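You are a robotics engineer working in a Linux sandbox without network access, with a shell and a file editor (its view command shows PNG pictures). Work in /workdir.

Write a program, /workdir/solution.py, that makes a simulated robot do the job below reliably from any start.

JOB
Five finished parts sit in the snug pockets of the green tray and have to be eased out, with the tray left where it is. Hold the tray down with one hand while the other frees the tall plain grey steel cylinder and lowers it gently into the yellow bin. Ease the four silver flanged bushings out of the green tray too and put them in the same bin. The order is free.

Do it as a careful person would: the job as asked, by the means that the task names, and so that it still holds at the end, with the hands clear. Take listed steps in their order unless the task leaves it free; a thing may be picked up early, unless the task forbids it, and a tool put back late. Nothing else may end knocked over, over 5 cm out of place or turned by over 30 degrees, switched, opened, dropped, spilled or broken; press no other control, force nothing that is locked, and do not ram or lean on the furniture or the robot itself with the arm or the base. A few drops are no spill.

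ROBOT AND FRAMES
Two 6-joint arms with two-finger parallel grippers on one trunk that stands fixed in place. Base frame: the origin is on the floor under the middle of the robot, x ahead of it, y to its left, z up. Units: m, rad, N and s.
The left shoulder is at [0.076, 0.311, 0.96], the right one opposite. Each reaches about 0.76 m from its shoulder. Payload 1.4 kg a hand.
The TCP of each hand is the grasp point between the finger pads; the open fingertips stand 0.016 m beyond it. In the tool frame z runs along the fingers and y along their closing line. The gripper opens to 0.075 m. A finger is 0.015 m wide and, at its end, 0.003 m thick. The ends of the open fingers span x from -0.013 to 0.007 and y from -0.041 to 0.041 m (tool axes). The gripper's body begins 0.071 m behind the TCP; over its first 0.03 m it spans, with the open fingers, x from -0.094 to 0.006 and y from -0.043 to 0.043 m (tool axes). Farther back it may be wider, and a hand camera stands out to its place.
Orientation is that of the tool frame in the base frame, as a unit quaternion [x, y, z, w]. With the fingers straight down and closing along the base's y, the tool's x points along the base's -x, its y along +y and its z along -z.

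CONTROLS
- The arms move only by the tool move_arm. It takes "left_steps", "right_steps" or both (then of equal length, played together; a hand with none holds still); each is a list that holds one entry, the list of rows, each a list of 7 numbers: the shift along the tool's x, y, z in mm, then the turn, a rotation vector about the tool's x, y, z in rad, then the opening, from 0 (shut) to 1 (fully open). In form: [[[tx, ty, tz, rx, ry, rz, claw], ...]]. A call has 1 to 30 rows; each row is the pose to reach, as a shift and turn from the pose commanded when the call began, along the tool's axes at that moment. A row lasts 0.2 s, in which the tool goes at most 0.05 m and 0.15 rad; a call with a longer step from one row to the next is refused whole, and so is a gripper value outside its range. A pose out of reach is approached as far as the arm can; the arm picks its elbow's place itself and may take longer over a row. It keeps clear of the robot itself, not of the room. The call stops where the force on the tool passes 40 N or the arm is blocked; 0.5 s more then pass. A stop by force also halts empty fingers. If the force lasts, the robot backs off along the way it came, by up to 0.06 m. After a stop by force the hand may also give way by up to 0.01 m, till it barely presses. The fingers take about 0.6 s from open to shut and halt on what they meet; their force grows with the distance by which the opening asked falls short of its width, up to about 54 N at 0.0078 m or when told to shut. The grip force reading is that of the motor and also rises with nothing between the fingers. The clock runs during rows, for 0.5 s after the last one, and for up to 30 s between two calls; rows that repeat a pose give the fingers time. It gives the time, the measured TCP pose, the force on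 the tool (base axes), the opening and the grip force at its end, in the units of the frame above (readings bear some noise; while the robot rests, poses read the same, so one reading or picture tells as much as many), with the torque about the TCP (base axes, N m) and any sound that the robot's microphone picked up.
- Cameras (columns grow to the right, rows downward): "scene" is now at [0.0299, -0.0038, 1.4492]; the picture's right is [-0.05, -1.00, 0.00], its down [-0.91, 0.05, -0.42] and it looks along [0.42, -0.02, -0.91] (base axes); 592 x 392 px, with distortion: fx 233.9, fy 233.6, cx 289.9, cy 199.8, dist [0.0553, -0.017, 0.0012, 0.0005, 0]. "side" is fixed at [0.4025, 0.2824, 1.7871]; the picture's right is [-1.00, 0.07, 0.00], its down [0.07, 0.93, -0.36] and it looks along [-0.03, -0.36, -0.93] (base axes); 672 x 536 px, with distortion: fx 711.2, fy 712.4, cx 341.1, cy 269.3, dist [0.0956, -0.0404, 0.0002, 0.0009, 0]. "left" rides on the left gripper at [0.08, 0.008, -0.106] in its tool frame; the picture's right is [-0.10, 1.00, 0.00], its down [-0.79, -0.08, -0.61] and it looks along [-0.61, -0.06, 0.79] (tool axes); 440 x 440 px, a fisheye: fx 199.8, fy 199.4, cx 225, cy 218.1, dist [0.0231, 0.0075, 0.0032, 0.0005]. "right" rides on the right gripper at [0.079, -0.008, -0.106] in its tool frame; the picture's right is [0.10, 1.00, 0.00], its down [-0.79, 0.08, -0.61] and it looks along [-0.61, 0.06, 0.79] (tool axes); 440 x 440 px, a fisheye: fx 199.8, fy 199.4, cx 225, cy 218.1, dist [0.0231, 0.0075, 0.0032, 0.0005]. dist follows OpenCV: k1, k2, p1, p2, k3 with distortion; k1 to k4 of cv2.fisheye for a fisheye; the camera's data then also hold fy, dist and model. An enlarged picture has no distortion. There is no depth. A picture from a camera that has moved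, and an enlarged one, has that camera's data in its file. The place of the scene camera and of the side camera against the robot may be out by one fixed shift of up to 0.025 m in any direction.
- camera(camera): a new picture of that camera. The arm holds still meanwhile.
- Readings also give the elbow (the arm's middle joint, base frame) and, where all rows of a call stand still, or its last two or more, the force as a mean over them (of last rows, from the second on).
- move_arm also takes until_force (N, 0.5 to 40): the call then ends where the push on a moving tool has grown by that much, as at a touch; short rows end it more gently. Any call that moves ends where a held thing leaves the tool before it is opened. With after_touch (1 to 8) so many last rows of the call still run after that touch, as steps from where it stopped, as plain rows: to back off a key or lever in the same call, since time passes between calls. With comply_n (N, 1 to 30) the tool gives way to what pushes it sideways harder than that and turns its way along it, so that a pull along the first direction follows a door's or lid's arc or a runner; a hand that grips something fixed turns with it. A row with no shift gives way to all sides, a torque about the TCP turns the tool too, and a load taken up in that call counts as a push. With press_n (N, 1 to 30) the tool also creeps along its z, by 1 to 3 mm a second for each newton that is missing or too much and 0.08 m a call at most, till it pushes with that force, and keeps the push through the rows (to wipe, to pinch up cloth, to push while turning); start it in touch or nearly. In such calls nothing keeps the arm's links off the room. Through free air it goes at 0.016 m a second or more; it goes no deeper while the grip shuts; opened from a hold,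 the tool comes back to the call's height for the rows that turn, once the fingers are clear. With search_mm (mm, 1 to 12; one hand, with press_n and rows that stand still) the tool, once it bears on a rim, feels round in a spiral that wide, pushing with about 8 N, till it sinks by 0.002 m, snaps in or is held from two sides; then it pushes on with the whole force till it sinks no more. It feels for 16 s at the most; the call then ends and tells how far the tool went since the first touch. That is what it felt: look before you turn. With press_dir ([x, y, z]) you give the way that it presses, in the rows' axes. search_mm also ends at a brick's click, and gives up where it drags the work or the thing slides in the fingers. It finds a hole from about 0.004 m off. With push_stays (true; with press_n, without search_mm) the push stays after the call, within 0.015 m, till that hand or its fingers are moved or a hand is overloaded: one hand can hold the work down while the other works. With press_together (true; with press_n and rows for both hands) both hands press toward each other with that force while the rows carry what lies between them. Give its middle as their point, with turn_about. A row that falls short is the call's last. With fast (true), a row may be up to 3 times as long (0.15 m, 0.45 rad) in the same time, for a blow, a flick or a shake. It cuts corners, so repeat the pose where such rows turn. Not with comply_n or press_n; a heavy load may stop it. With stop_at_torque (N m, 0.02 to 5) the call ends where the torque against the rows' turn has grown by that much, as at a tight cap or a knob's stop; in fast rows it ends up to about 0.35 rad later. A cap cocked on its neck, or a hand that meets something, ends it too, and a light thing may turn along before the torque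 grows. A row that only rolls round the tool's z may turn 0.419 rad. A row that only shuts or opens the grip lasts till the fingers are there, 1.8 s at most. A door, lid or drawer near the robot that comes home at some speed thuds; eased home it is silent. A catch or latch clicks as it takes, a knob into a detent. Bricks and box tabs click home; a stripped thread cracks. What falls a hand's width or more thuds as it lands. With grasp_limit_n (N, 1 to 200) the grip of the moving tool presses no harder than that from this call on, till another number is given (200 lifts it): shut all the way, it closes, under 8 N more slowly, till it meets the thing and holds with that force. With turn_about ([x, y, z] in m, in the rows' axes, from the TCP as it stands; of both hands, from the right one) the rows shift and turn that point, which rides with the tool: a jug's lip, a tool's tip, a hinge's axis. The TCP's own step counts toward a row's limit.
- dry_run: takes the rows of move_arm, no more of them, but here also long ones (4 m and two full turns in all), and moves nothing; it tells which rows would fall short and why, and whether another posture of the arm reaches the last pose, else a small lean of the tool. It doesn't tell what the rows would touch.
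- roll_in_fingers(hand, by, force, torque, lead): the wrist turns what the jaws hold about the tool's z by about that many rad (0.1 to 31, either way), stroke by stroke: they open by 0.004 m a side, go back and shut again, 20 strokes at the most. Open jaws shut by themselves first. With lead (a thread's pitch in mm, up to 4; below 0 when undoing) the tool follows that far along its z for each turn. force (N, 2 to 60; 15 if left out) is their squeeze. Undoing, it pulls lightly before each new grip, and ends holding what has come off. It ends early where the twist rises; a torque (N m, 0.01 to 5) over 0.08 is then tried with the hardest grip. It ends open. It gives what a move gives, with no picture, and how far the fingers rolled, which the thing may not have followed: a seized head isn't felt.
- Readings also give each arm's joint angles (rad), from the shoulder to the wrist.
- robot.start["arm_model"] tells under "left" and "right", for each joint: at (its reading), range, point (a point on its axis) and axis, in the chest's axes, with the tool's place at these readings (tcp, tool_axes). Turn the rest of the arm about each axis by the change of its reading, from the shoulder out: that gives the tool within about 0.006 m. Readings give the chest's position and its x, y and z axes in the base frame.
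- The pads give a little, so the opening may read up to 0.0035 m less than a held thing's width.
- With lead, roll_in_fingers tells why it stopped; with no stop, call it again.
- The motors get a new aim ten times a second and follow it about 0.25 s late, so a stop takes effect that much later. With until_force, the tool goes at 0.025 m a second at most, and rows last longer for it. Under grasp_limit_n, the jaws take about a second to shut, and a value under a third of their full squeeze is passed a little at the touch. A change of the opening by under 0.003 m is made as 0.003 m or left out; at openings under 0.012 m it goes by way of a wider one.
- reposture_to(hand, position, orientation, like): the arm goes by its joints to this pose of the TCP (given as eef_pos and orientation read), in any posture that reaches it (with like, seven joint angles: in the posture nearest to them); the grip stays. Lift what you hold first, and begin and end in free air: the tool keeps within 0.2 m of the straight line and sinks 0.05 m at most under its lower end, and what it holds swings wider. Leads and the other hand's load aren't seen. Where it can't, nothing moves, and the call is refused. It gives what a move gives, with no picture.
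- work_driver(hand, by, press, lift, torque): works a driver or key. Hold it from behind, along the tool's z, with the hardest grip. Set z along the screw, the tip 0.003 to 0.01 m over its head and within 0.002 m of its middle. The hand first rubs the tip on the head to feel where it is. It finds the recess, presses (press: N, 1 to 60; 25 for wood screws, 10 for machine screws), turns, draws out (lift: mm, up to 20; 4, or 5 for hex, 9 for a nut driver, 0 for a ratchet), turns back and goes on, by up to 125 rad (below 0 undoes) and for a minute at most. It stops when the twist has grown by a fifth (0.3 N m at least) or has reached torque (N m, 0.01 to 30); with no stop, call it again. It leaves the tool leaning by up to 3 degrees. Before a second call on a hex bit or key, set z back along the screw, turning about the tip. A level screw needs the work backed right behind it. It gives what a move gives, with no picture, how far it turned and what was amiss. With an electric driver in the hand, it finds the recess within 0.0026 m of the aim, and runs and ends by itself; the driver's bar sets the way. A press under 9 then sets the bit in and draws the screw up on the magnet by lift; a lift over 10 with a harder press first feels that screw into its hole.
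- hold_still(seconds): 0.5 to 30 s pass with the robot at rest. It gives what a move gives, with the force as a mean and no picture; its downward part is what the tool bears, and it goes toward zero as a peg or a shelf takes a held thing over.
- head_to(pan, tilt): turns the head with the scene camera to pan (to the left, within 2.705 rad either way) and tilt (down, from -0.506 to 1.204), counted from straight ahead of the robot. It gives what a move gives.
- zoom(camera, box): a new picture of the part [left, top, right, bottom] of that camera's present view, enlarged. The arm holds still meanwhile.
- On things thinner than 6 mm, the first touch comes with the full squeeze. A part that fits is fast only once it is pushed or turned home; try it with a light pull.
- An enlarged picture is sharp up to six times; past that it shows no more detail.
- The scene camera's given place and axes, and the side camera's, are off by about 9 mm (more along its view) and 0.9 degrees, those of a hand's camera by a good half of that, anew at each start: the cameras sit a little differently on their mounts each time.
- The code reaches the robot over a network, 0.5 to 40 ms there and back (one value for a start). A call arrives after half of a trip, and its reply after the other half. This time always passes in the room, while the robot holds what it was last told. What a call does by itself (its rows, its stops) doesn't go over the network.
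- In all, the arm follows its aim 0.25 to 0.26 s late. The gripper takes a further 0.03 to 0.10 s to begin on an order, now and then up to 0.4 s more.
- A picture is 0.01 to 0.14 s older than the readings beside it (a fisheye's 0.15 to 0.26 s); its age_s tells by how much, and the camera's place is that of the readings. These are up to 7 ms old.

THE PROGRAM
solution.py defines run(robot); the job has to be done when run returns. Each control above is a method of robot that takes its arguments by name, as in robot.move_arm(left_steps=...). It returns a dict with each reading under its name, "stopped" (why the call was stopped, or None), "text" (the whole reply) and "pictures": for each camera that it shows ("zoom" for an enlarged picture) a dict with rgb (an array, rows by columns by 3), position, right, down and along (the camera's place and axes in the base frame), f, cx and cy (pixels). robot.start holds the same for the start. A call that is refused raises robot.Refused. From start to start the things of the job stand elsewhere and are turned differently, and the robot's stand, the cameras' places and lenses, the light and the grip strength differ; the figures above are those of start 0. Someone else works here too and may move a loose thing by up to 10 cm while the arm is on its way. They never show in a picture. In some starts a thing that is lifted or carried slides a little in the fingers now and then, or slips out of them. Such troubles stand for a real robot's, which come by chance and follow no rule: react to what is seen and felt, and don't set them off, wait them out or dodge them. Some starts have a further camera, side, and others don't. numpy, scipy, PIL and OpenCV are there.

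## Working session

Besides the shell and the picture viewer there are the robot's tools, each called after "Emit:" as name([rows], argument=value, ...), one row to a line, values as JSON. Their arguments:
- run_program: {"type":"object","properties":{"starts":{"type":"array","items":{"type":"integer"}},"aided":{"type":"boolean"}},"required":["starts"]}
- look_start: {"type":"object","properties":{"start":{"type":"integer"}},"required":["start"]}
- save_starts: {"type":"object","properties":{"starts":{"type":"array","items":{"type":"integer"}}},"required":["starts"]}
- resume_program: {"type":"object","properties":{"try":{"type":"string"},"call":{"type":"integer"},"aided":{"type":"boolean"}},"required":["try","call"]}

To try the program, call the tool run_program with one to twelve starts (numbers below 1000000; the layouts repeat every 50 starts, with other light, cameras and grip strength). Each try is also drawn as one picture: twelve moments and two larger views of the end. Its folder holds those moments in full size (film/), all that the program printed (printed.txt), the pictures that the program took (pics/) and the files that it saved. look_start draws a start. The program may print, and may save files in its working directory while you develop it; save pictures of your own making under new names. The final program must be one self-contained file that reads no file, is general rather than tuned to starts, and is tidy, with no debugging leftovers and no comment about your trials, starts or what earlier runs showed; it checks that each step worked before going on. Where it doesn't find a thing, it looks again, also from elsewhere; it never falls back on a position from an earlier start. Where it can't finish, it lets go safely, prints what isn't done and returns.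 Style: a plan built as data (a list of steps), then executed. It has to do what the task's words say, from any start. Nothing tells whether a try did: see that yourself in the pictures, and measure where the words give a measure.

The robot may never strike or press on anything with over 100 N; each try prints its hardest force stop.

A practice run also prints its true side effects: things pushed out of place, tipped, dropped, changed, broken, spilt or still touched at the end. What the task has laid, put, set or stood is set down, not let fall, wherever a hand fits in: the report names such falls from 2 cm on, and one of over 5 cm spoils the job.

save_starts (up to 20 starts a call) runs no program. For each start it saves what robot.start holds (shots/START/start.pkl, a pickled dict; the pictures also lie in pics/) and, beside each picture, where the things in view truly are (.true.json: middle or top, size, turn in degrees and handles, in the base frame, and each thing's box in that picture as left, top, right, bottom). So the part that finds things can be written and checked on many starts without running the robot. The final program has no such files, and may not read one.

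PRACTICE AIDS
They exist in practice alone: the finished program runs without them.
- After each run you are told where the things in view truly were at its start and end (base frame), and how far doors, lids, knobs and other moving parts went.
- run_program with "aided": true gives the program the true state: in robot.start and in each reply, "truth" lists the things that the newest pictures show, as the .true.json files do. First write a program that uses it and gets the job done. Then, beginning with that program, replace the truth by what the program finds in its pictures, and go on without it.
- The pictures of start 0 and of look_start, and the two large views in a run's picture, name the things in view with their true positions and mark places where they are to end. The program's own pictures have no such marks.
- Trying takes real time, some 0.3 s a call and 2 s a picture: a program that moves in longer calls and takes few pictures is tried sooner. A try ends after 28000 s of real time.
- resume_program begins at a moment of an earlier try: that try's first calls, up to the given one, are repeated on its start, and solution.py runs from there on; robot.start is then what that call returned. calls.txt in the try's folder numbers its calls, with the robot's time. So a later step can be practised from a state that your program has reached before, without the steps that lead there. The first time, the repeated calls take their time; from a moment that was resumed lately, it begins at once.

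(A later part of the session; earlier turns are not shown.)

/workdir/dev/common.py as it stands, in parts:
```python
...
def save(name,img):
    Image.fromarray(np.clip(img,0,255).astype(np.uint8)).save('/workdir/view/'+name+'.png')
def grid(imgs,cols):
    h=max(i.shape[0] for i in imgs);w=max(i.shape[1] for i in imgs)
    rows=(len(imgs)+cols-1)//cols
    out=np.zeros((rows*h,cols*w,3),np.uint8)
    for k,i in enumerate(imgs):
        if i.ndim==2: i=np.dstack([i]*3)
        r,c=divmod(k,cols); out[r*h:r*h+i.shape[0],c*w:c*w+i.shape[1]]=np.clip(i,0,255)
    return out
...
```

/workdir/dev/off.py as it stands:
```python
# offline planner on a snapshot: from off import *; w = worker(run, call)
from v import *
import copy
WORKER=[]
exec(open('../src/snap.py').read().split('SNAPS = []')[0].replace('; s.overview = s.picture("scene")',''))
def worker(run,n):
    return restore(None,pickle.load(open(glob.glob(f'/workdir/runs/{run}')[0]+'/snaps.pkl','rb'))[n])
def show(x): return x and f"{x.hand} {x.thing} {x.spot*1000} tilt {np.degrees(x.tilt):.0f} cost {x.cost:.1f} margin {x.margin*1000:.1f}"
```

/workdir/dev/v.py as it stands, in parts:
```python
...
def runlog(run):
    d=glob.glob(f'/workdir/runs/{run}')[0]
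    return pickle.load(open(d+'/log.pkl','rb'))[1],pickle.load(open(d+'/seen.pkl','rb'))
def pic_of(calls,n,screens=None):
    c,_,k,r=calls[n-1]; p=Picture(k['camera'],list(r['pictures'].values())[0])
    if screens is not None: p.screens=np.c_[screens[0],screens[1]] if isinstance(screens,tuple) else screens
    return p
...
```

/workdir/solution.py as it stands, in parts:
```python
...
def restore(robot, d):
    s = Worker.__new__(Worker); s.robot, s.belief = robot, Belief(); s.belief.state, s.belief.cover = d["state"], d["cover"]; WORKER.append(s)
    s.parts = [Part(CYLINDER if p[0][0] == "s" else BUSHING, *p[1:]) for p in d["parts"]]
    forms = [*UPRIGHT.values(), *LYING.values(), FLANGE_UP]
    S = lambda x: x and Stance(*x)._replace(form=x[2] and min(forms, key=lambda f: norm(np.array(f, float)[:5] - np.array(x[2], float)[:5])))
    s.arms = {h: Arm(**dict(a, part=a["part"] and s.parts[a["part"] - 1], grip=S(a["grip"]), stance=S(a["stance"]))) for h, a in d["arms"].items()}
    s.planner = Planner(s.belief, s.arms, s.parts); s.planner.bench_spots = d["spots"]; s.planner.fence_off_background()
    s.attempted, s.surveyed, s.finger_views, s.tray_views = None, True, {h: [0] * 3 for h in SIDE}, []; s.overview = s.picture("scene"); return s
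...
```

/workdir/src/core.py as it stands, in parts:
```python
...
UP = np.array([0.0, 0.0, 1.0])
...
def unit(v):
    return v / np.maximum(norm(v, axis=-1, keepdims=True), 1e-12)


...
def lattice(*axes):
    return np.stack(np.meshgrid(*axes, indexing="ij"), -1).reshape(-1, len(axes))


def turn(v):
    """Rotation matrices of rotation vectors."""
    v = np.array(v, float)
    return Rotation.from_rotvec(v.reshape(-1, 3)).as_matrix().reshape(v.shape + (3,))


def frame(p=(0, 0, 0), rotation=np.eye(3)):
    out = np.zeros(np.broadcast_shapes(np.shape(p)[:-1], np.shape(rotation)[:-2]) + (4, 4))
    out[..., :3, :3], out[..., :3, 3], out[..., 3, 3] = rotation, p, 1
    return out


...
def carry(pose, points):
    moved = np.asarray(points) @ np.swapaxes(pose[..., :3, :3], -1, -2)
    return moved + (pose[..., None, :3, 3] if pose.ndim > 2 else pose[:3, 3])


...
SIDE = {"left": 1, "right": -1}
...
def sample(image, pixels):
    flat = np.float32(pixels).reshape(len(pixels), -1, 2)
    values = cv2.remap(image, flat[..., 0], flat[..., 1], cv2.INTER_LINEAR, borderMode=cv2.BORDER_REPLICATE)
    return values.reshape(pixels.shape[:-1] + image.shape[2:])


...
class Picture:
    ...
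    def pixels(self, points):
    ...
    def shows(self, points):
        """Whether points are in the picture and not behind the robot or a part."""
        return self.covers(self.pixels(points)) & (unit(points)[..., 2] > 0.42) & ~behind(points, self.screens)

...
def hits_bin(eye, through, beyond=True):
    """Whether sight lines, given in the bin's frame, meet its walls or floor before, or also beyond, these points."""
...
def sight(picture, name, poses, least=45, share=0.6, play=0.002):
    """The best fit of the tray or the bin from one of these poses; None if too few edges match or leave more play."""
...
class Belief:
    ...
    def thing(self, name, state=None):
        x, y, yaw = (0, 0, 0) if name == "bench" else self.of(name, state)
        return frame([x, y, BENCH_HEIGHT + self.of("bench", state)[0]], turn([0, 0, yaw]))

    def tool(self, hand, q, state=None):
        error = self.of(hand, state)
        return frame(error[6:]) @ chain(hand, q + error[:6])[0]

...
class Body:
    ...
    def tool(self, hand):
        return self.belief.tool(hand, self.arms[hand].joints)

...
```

View /workdir/view/a.png

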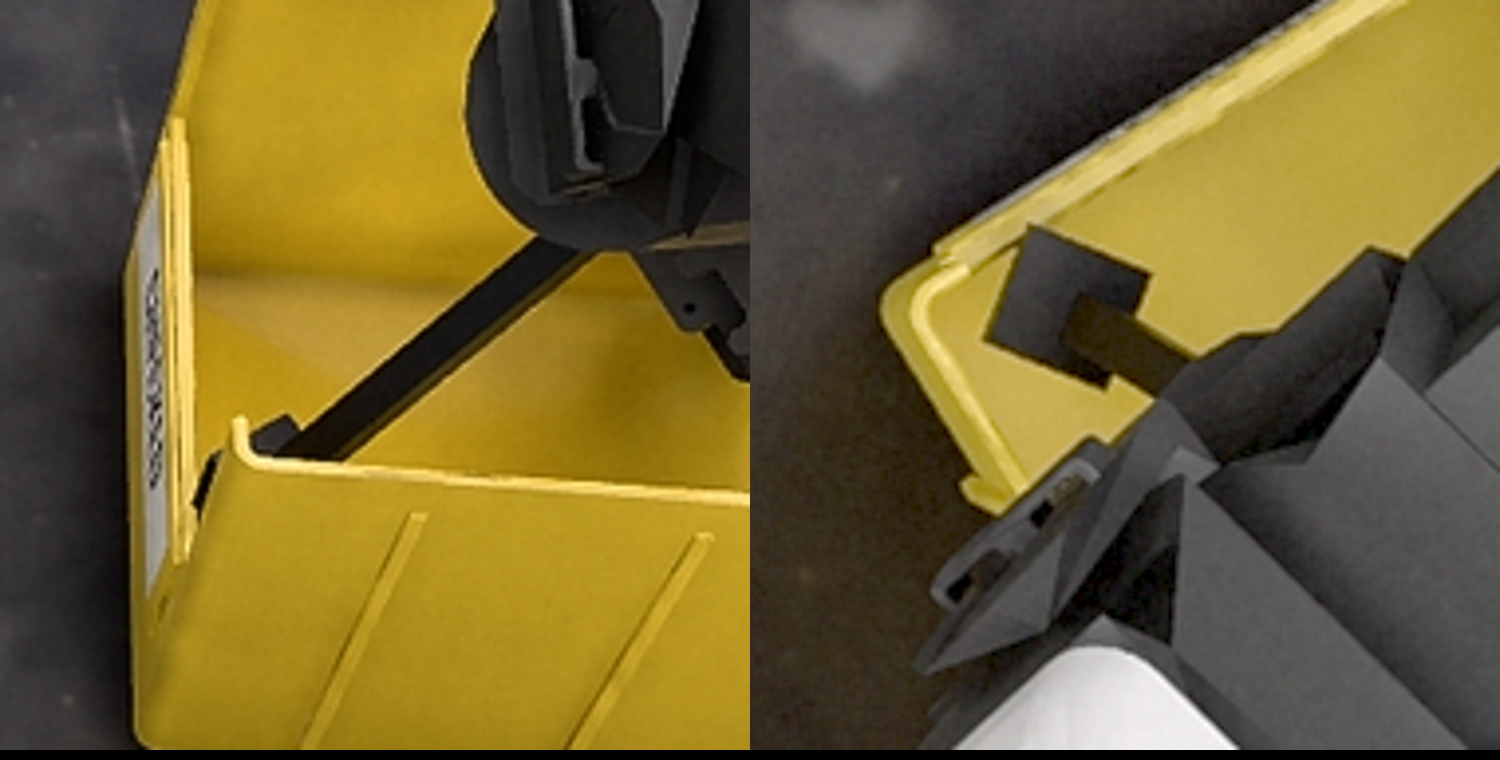

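```bash
cd /workdir/dev; cat > t47.py <<'E'
from off import *
import json
from PIL import Image
def load(p):
    d=json.load(open(p+'.json')); d['rgb']=np.array(Image.open(p+'.png').convert('RGB')); return d
ims=[]
def overlay(p,cam_T_tool,hand):
    s=SIDE[hand]; c=np.array([.080,.008*s,-.106]); al=unit(np.array([-.61,-.06*s,.79])); ri=unit(np.array([-.1*s,1,0])); dn=np.cross(al,ri)
    mid=p.pixels(carry(cam_T_tool,np.array([.080,.008*s,-.114]))); per=p.data['f']/carry(cam_T_tool,c)[2]; h=int(.04*per); x,y=mid.astype(int)-h
    if min(x,y)<0 or x+2*h>p.rgb.shape[1] or y+2*h>p.rgb.shape[0]: return
    S=280/(2*h); im=cv2.resize(np.uint8(255*(p.rgb[y:y+2*h,x:x+2*h]/255)**.6),(280,280),interpolation=cv2.INTER_CUBIC)
    U=lambda P:tuple(int(v) for v in (p.pixels(carry(cam_T_tool,np.array(P)))-[x,y]+.5)*S)
    cv2.circle(im,U([.080,.008*s,-.114]),int(.015*per*S),(255,0,0),1,cv2.LINE_AA)
    cv2.circle(im,U([.087,.009*s,-.115]),int(.016*per*S),(0,255,0),1,cv2.LINE_AA)
    ims.append(im)
for run in ('050_start414','041_start355','041_start358','040_start344','040_start346'):
    calls,seen=runlog(run); snaps=pickle.load(open(f'/workdir/runs/{run}/snaps.pkl','rb')); k=0
    for e in seen:
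        if e['name']=='bin' and e['mount'] is None and e['ok'] and e['call']+1<len(snaps) and calls[e['call']][0]=='camera':
            hand=calls[e['call']][2]['camera']; w=restore(None,snaps[e['call']+1])
            if hand=='scene' or not w.arms[hand].part: continue
            T=inv(w.belief.thing('bin'))@w.tool(hand)
            if abs(T[0,3])>.075 or abs(T[1,3])>.12: continue
            overlay(pic_of(calls,e['call']),e['after']@T,hand)
save('a',grid(ims[:24],6))
E
python t47.py
cat > t48.py <<'E'
from v import *
F=frame(rotation=turn(UP*np.pi))
G=lattice(np.linspace(-0.055,0.055,12),[-0.1165,0.1165],np.linspace(0.08,0.115,8))
def vote(p,pose):
    eye=inv(pose)[:3,3]; P=carry(pose,G)
    want=1.0*hits_bin(eye,G)-hits_bin(eye*[-1,-1,1],G*[-1,-1,1])
    return (want*(2*sample(p.yellow,p.pixels(P))-1)*p.shows(P)).sum(), (np.abs(want)*p.shows(P)).sum()
for d in sorted(glob.glob('/workdir/runs/0[345]*/seen.pkl')):
    run=d.split('/')[-2]
    if run<'038': continue
    calls,seen=runlog(run); out=[]
    for cam in ('scene','left','right'):
        for e in [e for e in seen if e['name']=='bin' and e['ok'] and calls[e['call']-1][2]['camera']==cam][:1]:
            p=pic_of(calls,e['call'],e['screens'])
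            a,b=[sight(p,'bin',[x],0,0,1e3) for x in (e['after'],e['after']@F)]
            out.append('%s %3d/%3d v %4.0f/%4.0f of %3d'%(cam[0],a.matched,b.matched,vote(p,a.pose)[0],vote(p,b.pose)[0],vote(p,a.pose)[1]))
    print(run[-3:],' | '.join(out),flush=True)
E
python t48.py
```

```text
313 s 151/130 v   28/ -26 of 186 | l 135/111 v   93/ -93 of  96 | r 142/107 v   25/   8 of 158
316 s 133/101 v   96/ -96 of  96 | l 152/123 v   61/ -64 of  66 | r 154/126 v   68/ -67 of  68
318 s 196/140 v   90/-112 of 103 | l 133/114 v   96/ -96 of  96 | r 148/101 v  151/-151 of 153
322 s 152/124 v   94/ -94 of  94 | l 143/112 v   90/ -89 of  90 | r 138/ 92 v  183/-186 of 190
323 s 148/128 v   89/ -90 of  96 | l 140/124 v   64/ -64 of  64 | r 172/129 v   29/  23 of  97
324 s 151/121 v   76/ -51 of 180 | l 166/147 v   46/ -46 of  46 | r 120/ 81 v  162/ 128 of 162
325 s 156/133 v   83/ -82 of  94 | l 120/109 v   65/ -66 of  65 | r 107/ 79 v  161/ 190 of 161
326 s 149/124 v   94/ -94 of  96 | l 147/116 v   90/ -89 of  90 | r 140/ 95 v  187/-185 of 190
327 s 157/129 v   93/ -93 of  94 | l 132/111 v   74/ -74 of  74 | r 131/ 91 v  181/-179 of 186
328 s 118/118 v    8/   4 of 188 | l 133/113 v   60/ -59 of  72 | r 114/ 75 v  157/  46 of 159
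329 s 149/117 v   96/ -96 of  96 | l 138/113 v   80/ -80 of  80 | r 169/122 v  140/ 125 of 140
330 s 153/130 v   85/ -85 of  96 | l 133/120 v   71/ -71 of  71 | r 174/154 v   62/ -62 of  62
324 s 139/120 v   70/ -58 of 182 | l 144/151 v   43/ -43 of  43 | r 120/ 80 v  159/ 127 of 159
331 s 125/129 v   -3/   2 of 182 | l 150/139 v   50/ -49 of  51 | r 136/108 v  104/ -90 of 161
332 s 153/123 v   96/ -96 of  96 | l 197/166 v   95/ -94 of  96 | r 145/104 v  148/-148 of 148
333 s 176/163 v   96/ -96 of  96 | l 123/104 v   96/ -96 of  96 | r 175/150 v   70/ -70 of  70
334 s 164/122 v   47/ -43 of 186 | l 175/151 v   62/ -63 of  62 | r 131/106 v   91/ -90 of  94
335 s 144/125 v   95/ -95 of  96 | l 129/117 v   53/ -53 of  53 | r 117/ 73 v  157/  49 of 164
336 s 143/125 v   79/ -80 of  93 | l 132/112 v   96/ -96 of  96 | r 121/ 79 v  167/ 108 of 167
337 s 158/127 v   96/ -96 of  96 | l 151/118 v   96/ -96 of  96 | r 146/105 v  160/-160 of 161
338 s 131/111 v   41/ -41 of  94 | l 141/122 v   93/ -93 of  93 | r 139/ 97 v  175/-175 of 188
339 s 156/130 v   78/ -78 of  95 | l 133/120 v   72/ -73 of  72 | r 114/ 85 v  174/ 171 of 174
340 s 147/117 v   92/ -91 of 189 | l 119/101 v   96/ -96 of  96 | r 159/117 v  192/ 192 of 192
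341 s 130/115 v    0/  -1 of 186 | l 126/102 v   89/ -87 of  91 | r 117/ 73 v  164/  60 of 164
334 s 160/123 v   44/ -43 of 186 | l 174/150 v   62/ -62 of  62 | r 131/106 v   91/ -89 of  94
342 s 142/122 v   78/ -78 of  90 | l 132/116 v   70/ -70 of  70 | r 139/ 95 v  186/-185 of 188
343 s 141/124 v   65/ -64 of  93 | l 125/108 v   96/ -96 of  96 | r 129/ 88 v  186/-185 of 188
344 s 150/148 v   87/ -85 of 180 | l 152/155 v  152/ -64 of 153 | r 135/122 v   79/ -78 of  79
345 s 143/125 v   96/ -96 of  96 | l 118/101 v   93/ -93 of  93 | r 146/113 v  192/ 192 of 192
346 s 108/ 91 v   51/ -51 of  96 | l 164/145 v   96/ -96 of  96 | r 137/104 v  150/-148 of 164
347 s 154/138 v   91/ -91 of  91 | l 153/123 v   58/ -56 of  66 | r 135/103 v  157/-154 of 168
348 s 153/134 v   90/ -90 of  91 | l 159/129 v   68/ -68 of  72 | r 132/ 95 v  163/-159 of 174
349 s 139/119 v   88/ -88 of  96 | l 130/112 v   96/ -96 of  96 | r 104/ 88 v   96/ -96 of  96
350 s 123/124 v    1/  -1 of 186 | l 150/126 v   71/ -71 of  74 | r 173/119 v   71/ -49 of 117
351 s 146/118 v   88/ -88 of  96 | l 158/125 v   93/ -93 of  94 | r 118/ 80 v  157/  94 of 157
384 s 154/120 v   94/ -77 of 186 | l 174/148 v   62/ -62 of  62 | r 155/123 v   80/ -79 of  80
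334 s 151/130 v   43/ -43 of 186 | l 133/ 80 v  189/  40 of 191 | r 131/106 v   91/ -89 of  91
352 s 157/125 v   96/ -96 of  96 | l 153/123 v   96/ -96 of  96 | r 143/101 v  150/-150 of 151
353 s 157/127 v   94/ -95 of  95 | l 148/134 v   44/ -45 of  46 | r 140/107 v   96/ -96 of  96
354 s 147/127 v   75/ -75 of  96 | l 143/125 v   96/ -96 of  96 | r 126/116 v   69/ -69 of  69
355 s 142/126 v   34/ -37 of  96 | l 132/122 v   71/ -71 of  71 | r 109/ 89 v   96/ -96 of  96
356 s 140/114 v   79/ -76 of 186 | l 145/124 v   50/ -50 of  50 | r 145/ 99 v  162/-160 of 163
357 s 144/123 v   91/ -92 of  96 | l 142/123 v   96/ -96 of  96 | r 140/120 v   70/ -70 of  70
358 s 145/117 v   94/ -94 of  95 | l 126/ 95 v  112/-111 of 134 | r 103/ 69 v  191/  18 of 192
359 s 144/125 v   90/ -91 of  96 | l 134/122 v   62/ -62 of  62 | r 120/102 v   96/ -96 of  96
361 s 156/124 v   96/ -96 of  96 | l 160/135 v   87/ -87 of  87 | r 102/ 78 v  167/  75 of 167
362 s 139/120 v   47/ -47 of  96 | l 139/ 98 v  156/-151 of 170 | r 132/114 v   96/ -96 of  96
434 s 159/112 v  149/-137 of 186 | l 172/145 v   67/ -67 of  67 | r 157/123 v   84/ -82 of  86
364 s 110/ 98 v   18/ -18 of  91 | l 133/117 v   73/ -75 of  73 | r 132/ 94 v  178/-178 of 188
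378 s 116/118 v   14/  -9 of 186 | l 100/141 v -107/ 106 of 132 | r  72/108 v   33/ 135 of 155
414 s 145/127 v   73/ -73 of  91 | l 142/124 v   76/ -77 of  76 | r 139/ 96 v  186/-184 of 186
```

View /workdir/view/a.png

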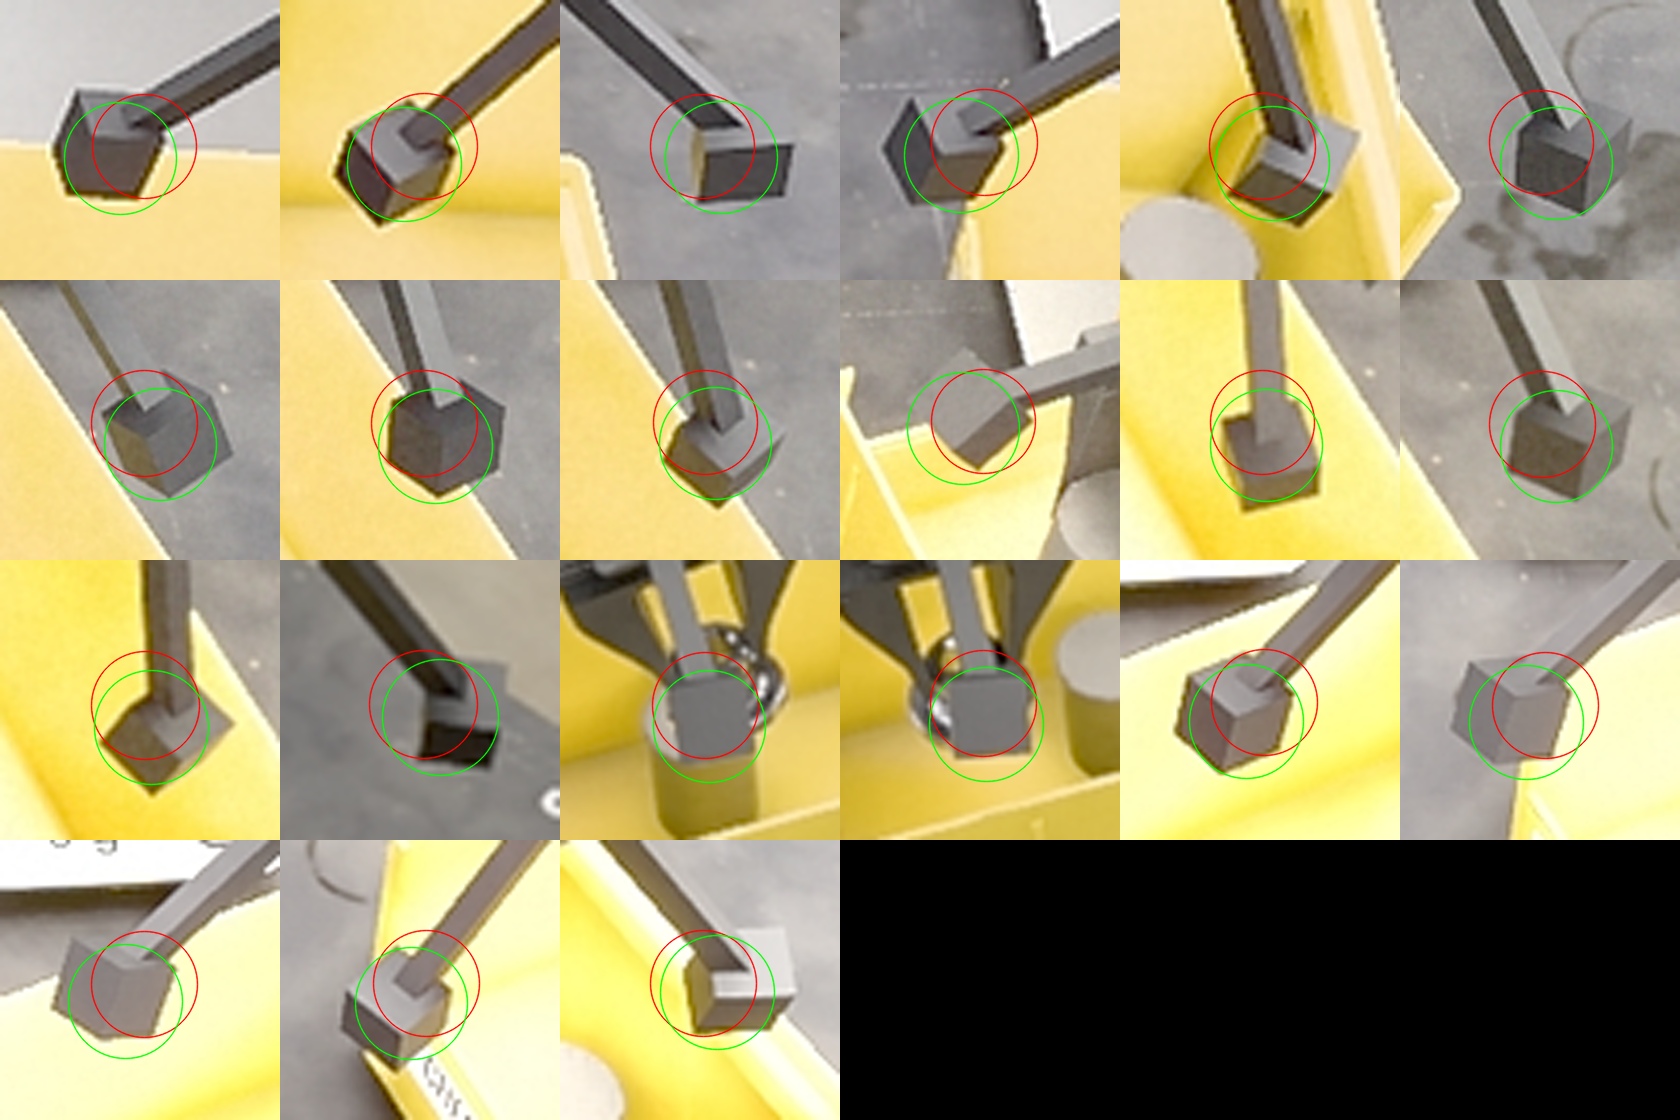

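```bash
cd /workdir/src; wc -l p?_*.py; cat p1_geom.py
```

```text
  231 p1_geom.py
  474 p2_vision.py
  122 p3_belief.py
  440 p4_plan.py
  566 p5_work.py
 1833 total
"""Eases the five parts out of the green tray and sets them down in the yellow bin.

One hand holds the tray down while the other lifts a part straight out of its pocket. A part
that no hand can take all the way is stood on the bench and taken on from there. The job is a
list of steps (see make_plan), which run() carries out.
"""
import contextlib
import functools
import itertools
import math
from collections import namedtuple
from dataclasses import dataclass

import cv2
import numpy as np
from numpy.linalg import inv, norm
from scipy.ndimage import gaussian_filter1d, maximum_filter1d
from scipy.optimize import least_squares
from scipy.sparse.csgraph import dijkstra
from scipy.spatial import ConvexHull
from scipy.spatial.distance import cdist
from scipy.spatial.transform import Rotation

# ------------------------------------------------------------------ the things (m, N)

BENCH_HEIGHT = 0.715                        # nominal; refined from the pictures
TRAY = np.array([0.205, 0.104, 0.016])      # its frame: x lengthwise, origin on the bench
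BIN = np.array([0.150, 0.235, 0.125])       # its frame: the low wall is at -y
PITCH, WALL, FLOOR = 0.0505, 0.003, 0.004
POCKETS = np.array([[(i - 1.5) * PITCH, (j - 0.5) * PITCH, FLOOR] for i in range(4) for j in range(2)])
BIN_RIM, BIN_FOOT, BIN_NOTCH = np.array([   # a corner of each
    (75, 117.5, 125), (72.3, 115, 0), (63, -116.4, 69)]) / 1000
BIN_WALLS = np.array([                      # opposite corners of the walls, the corner posts and the lip
    [(71, -117.5, 0), (75, 117.5, 125)], [(-75, -117.5, 0), (-71, 117.5, 125)],
    [(-75, 113, 0), (75, 117.5, 125)], [(-75, -117.5, 0), (75, -113, 68)],
    [(63, -117.5, 68), (75, -114, 125)], [(-75, -117.5, 68), (-63, -114, 125)],
    [(-71, 106, 119), (71, 113, 123)]]) / 1000

# A part as drums (radius, foot, top) about its axis, counted from its middle.
Kind = namedtuple("Kind", "name drums bore weight")
CYLINDER = Kind("steel cylinder", ((0.0225, -0.03, 0.03),), 0.0, 7.3)
BUSHING = Kind("flanged bushing", ((0.022, -0.013, -0.008), (0.01375, -0.008, 0.013)), 0.0085, 1.0)

# How a part is handled as it stands or lies. radius, height: of the room it takes; width: where
# it is gripped; tips: height of the fingertips over its foot; lean: the most at set-down.
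Form = namedtuple("Form", "radius height width opening tips lean lying")
UPRIGHT = {CYLINDER: Form(0.0225, 0.060, 0.045, 0.060, 0.030, 0.2, False),
           BUSHING: Form(0.022, 0.026, 0.0275, 0.037, 0.011, 0.72, False)}
LYING = {CYLINDER: Form(0.035, 0.045, 0.045, 0.056, 0.013, 0.2, True),
         BUSHING: Form(0.026, 0.042, 0.044, 0.053, 0.011, 0.72, True)}
FLANGE_UP = Form(0.022, 0.026, 0.044, 0.053, 0.013, 0.4, False)

# ------------------------------------------------------------------ geometry

UP = np.array([0.0, 0.0, 1.0])
DOWNWARD = np.diag([-1.0, 1.0, -1.0])


def unit(v):
    return v / np.maximum(norm(v, axis=-1, keepdims=True), 1e-12)


def vec(*columns):
    return np.stack(np.broadcast_arrays(*columns), -1).astype(float)


def lattice(*axes):
    return np.stack(np.meshgrid(*axes, indexing="ij"), -1).reshape(-1, len(axes))


def turn(v):
    """Rotation matrices of rotation vectors."""
    v = np.array(v, float)
    return Rotation.from_rotvec(v.reshape(-1, 3)).as_matrix().reshape(v.shape + (3,))


def frame(p=(0, 0, 0), rotation=np.eye(3)):
    out = np.zeros(np.broadcast_shapes(np.shape(p)[:-1], np.shape(rotation)[:-2]) + (4, 4))
    out[..., :3, :3], out[..., :3, 3], out[..., 3, 3] = rotation, p, 1
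    return out


def nudge(x):
    """The frame of a shift and a rotation vector."""
    return frame(x[:3], turn(x[3:]))


def offset(a, b):
    """Shift and rotation vector that lead from frame a to frame b, in the axes of a."""
    d = inv(a) @ b
    return np.r_[d[:3, 3], Rotation.from_matrix(d[:3, :3]).as_rotvec()]


def carry(pose, points):
    moved = np.asarray(points) @ np.swapaxes(pose[..., :3, :3], -1, -2)
    return moved + (pose[..., None, :3, 3] if pose.ndim > 2 else pose[:3, 3])


def raised(pose, height):
    return frame(vec(0, 0, height)) @ pose


def attitude(heading, tilt, roll=0.0):
    """Fingers down, then tilted so that they point toward the heading."""
    return turn(vec(0, 0, heading)) @ turn(vec(0, -tilt, 0)) @ DOWNWARD @ turn(vec(0, 0, roll))


Solid = namedtuple("Solid", "pose half rounding margin")


def block(pose, low, high, margin=0.0, rounding=0.0):
    """An upright box between two corners; with rounding alone, a cylinder."""
    low, high = np.array(low, float), np.array(high, float)
    return Solid(pose @ frame((low + high) / 2), np.abs(high - low) / 2, rounding, margin)


def distance(solid, points):
    d = np.abs(carry(inv(solid.pose), points)) - solid.half
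    x, y, z = d[..., 0], d[..., 1], d[..., 2]
    r = np.hypot(np.maximum(x, 0), np.maximum(y, 0)) + np.minimum(np.maximum(x, y), 0) - solid.rounding
    return np.hypot(np.maximum(r, 0), np.maximum(z, 0)) + np.minimum(np.maximum(r, z), 0) - solid.margin


# ------------------------------------------------------------------ the arms

SIDE = {"left": 1, "right": -1}
OTHER = {"left": "right", "right": "left"}
UPPER_ARM, FOREARM, BEND, WRIST = 0.264, 0.2522, 0.2402, 0.074
WRIST_TO_TCP = np.array([0.044, 0.0, 0.1663])
JOINT_LOW = np.array([-1.7, -0.9, BEND + 0.33, -1.46, -1.3, -1.95])
JOINT_HIGH = np.array([1.7, 1.95, 2.9, 1.46, 1.3, 1.95])
STIFFNESS = np.array([80.0, 80, 80, 10, 10, 10])                   # N m / rad
STICTION = np.array([0.004, 0.011, 0.007, 0.004, 0.004, 0.005])    # rad
LOAD_FRICTION = np.array([0.0, 0.12, 0.06, 0.0, 0.0, 0.0])         # as a share of the load
MOST_LEAD = 0.086                                                  # m by which a command may lead the tool
FULL_OPENING = 0.075
FINGERTIP = np.array([0.004, 0.0, 0.016])
PINCH = np.array([-0.001, 0.0, 0.007])

# Balls that cover a finger (y counted from its pad) and the rest of the hand: x, y, z, radius in mm.
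FINGER_BALLS = np.array([
    (4, 1, 13, 3), (-6, 1, 9, 3), (2, 2, 2, 5), (-13, 2, 0, 4), (0, 3, -12, 7), (-21, 3, -12, 7),
    (-2, 6, -28, 10), (-21, 5, -28, 10), (-42, 5, -33, 9), (-5, 10, -52, 15), (-30, 10, -52, 15),
    (-55, 10, -52, 15), (-80, 10, -52, 15)]) / 1000
HAND_BALLS = np.array(
    [(x, y, -72, 16) for x in (-8, -44, -80) for y in (-30, 30)]
    + [(-44, 0, z, 32) for z in (-100, -135, -170)]
    + [(-82, 0, -88, 18), (10, 2, -113, 11), (35, 4, -113, 11), (58, 6, -113, 11), (80, 8, -114, 15)]) / 1000


def arm_base(hand):
    return np.array([0.06, 0.3 * SIDE[hand], 0.96])


def chain(hand, q):
    """Tool pose, joint pivots and joint axes for the joint angles q."""
    out, across = vec(np.cos(q[..., 0]), np.sin(q[..., 0]), 0), vec(-np.sin(q[..., 0]), np.cos(q[..., 0]), 0)
    shoulder, elbow, pitch, swing, roll = (q[..., i, None] for i in range(1, 6))

    def toward(angle):
        return out * np.sin(angle) + UP * np.cos(angle)

    last = shoulder + elbow + pitch
    links = [0 * out, 0.02 * out, UPPER_ARM * toward(shoulder), FOREARM * toward(shoulder + elbow - BEND),
             WRIST * toward(last), 0 * out]
    pivots = arm_base(hand) + np.cumsum(np.stack(links, -2), -2)
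    hinge = toward(last - np.pi / 2)
    z = toward(last) * np.cos(swing) + across * np.sin(swing)
    x = np.cross(hinge, z) * np.sin(roll) - hinge * np.cos(roll)
    axes = np.stack([x, np.cross(z, x), z], -1)
    pose = frame(pivots[..., 5, :] + axes @ WRIST_TO_TCP, axes)
    return pose, pivots, np.stack([UP + 0 * out, across, across, across, hinge, z], -2)


def angles(hand, pose):
    """Joint angles for a tool pose; the elbow comes out straight where it is out of reach."""
    x, y, z = (pose[..., :3, i] for i in range(3))
    wrist = pose[..., :3, 3] - pose[..., :3, :3] @ WRIST_TO_TCP - arm_base(hand)
    pan = np.arctan2(wrist[..., 1], wrist[..., 0])
    out, across = vec(np.cos(pan), np.sin(pan), 0), vec(-np.sin(pan), np.cos(pan), 0)
    swing = np.arcsin(np.clip((z * across).sum(-1), -1, 1))
    lean = np.arctan2((z * out).sum(-1), -z[..., 2])
    r = (wrist * out).sum(-1) - WRIST * np.sin(lean) - 0.02
    h = wrist[..., 2] + WRIST * np.cos(lean)
    bend = np.arccos(np.clip((r * r + h * h - UPPER_ARM ** 2 - FOREARM ** 2) / (2 * UPPER_ARM * FOREARM), -1, 1))
    shoulder = np.arctan2(r, h) - np.arctan2(FOREARM * np.sin(bend), UPPER_ARM + FOREARM * np.cos(bend))
    hinge = out * np.cos(lean)[..., None] + UP * np.sin(lean)[..., None]
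    roll = np.arctan2((y * hinge).sum(-1), -(x * hinge).sum(-1))
    return vec(pan, shoulder, bend + BEND, np.pi - shoulder - bend - BEND - lean, swing, roll)


def in_range(q):
    return ((q > JOINT_LOW) & (q < JOINT_HIGH)).all(-1)


def compliance(hand, q):
    """How far each joint, and how far the fingers, give way to a weight of 1 N at the fingers."""
    pose, pivots, axes = chain(hand, q)
    sweeps = np.cross(axes, carry(pose, [PINCH]) - pivots)
    give = -sweeps[..., 2] / STIFFNESS
    return give, norm((sweeps * give[..., None]).sum(-2), axis=-1)


def friction(sag):
    """How far the command must lead each joint, beyond its sag, before it moves."""
    return STICTION + LOAD_FRICTION * np.abs(sag)


def resting_aim(hand, q, load):
    """The command that keeps the joints at q under a load; at arm's length, their friction bears some of it."""
    give, lead = compliance(hand, q)
    sag = give * load
    borne = np.interp(abs(load) * lead, [0.05, 0.068, 0.076, 0.094], [0, 1, 1, 2])
    return q - sag + borne * friction(sag) * np.clip(sag / 0.01, -1, 1)


def arm_balls(hand, q, gap):
    """Centres and radii of balls that cover the arm, for each row of joint angles."""
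    pose, pivots, axes = chain(hand, q)
    finger = FINGER_BALLS + [0, gap / 2, 0, 0]
    tool = np.vstack([finger, finger * [1, -1, 1, 1], HAND_BALLS * [1, SIDE[hand], 1, 1]])
    shoulder, elbow, pitch, wrist = (pivots[:, i] for i in range(1, 5))
    links = [(wrist + axes[:, 4] * 0.062, 0.045), (pitch + axes[:, 4] * 0.04, 0.05)]
    links += [(pitch + (elbow - pitch) * t, 0.05) for t in (0, 0.25, 0.5, 0.75, 1)]
    hump = np.cross(unit(pitch - elbow), axes[:, 1])
    links += [(pitch + (elbow - pitch + 0.06 * hump) * t, 0.05) for t in (0.45, 0.75)]
    links += [(shoulder + (elbow - shoulder) * t, 0.055) for t in (0.35, 0.7)]
    centres = np.concatenate([carry(pose, tool[:, :3]), np.stack([c for c, _ in links], 1)], 1)
    return centres, np.r_[tool[:, 3], [r for _, r in links]]
```

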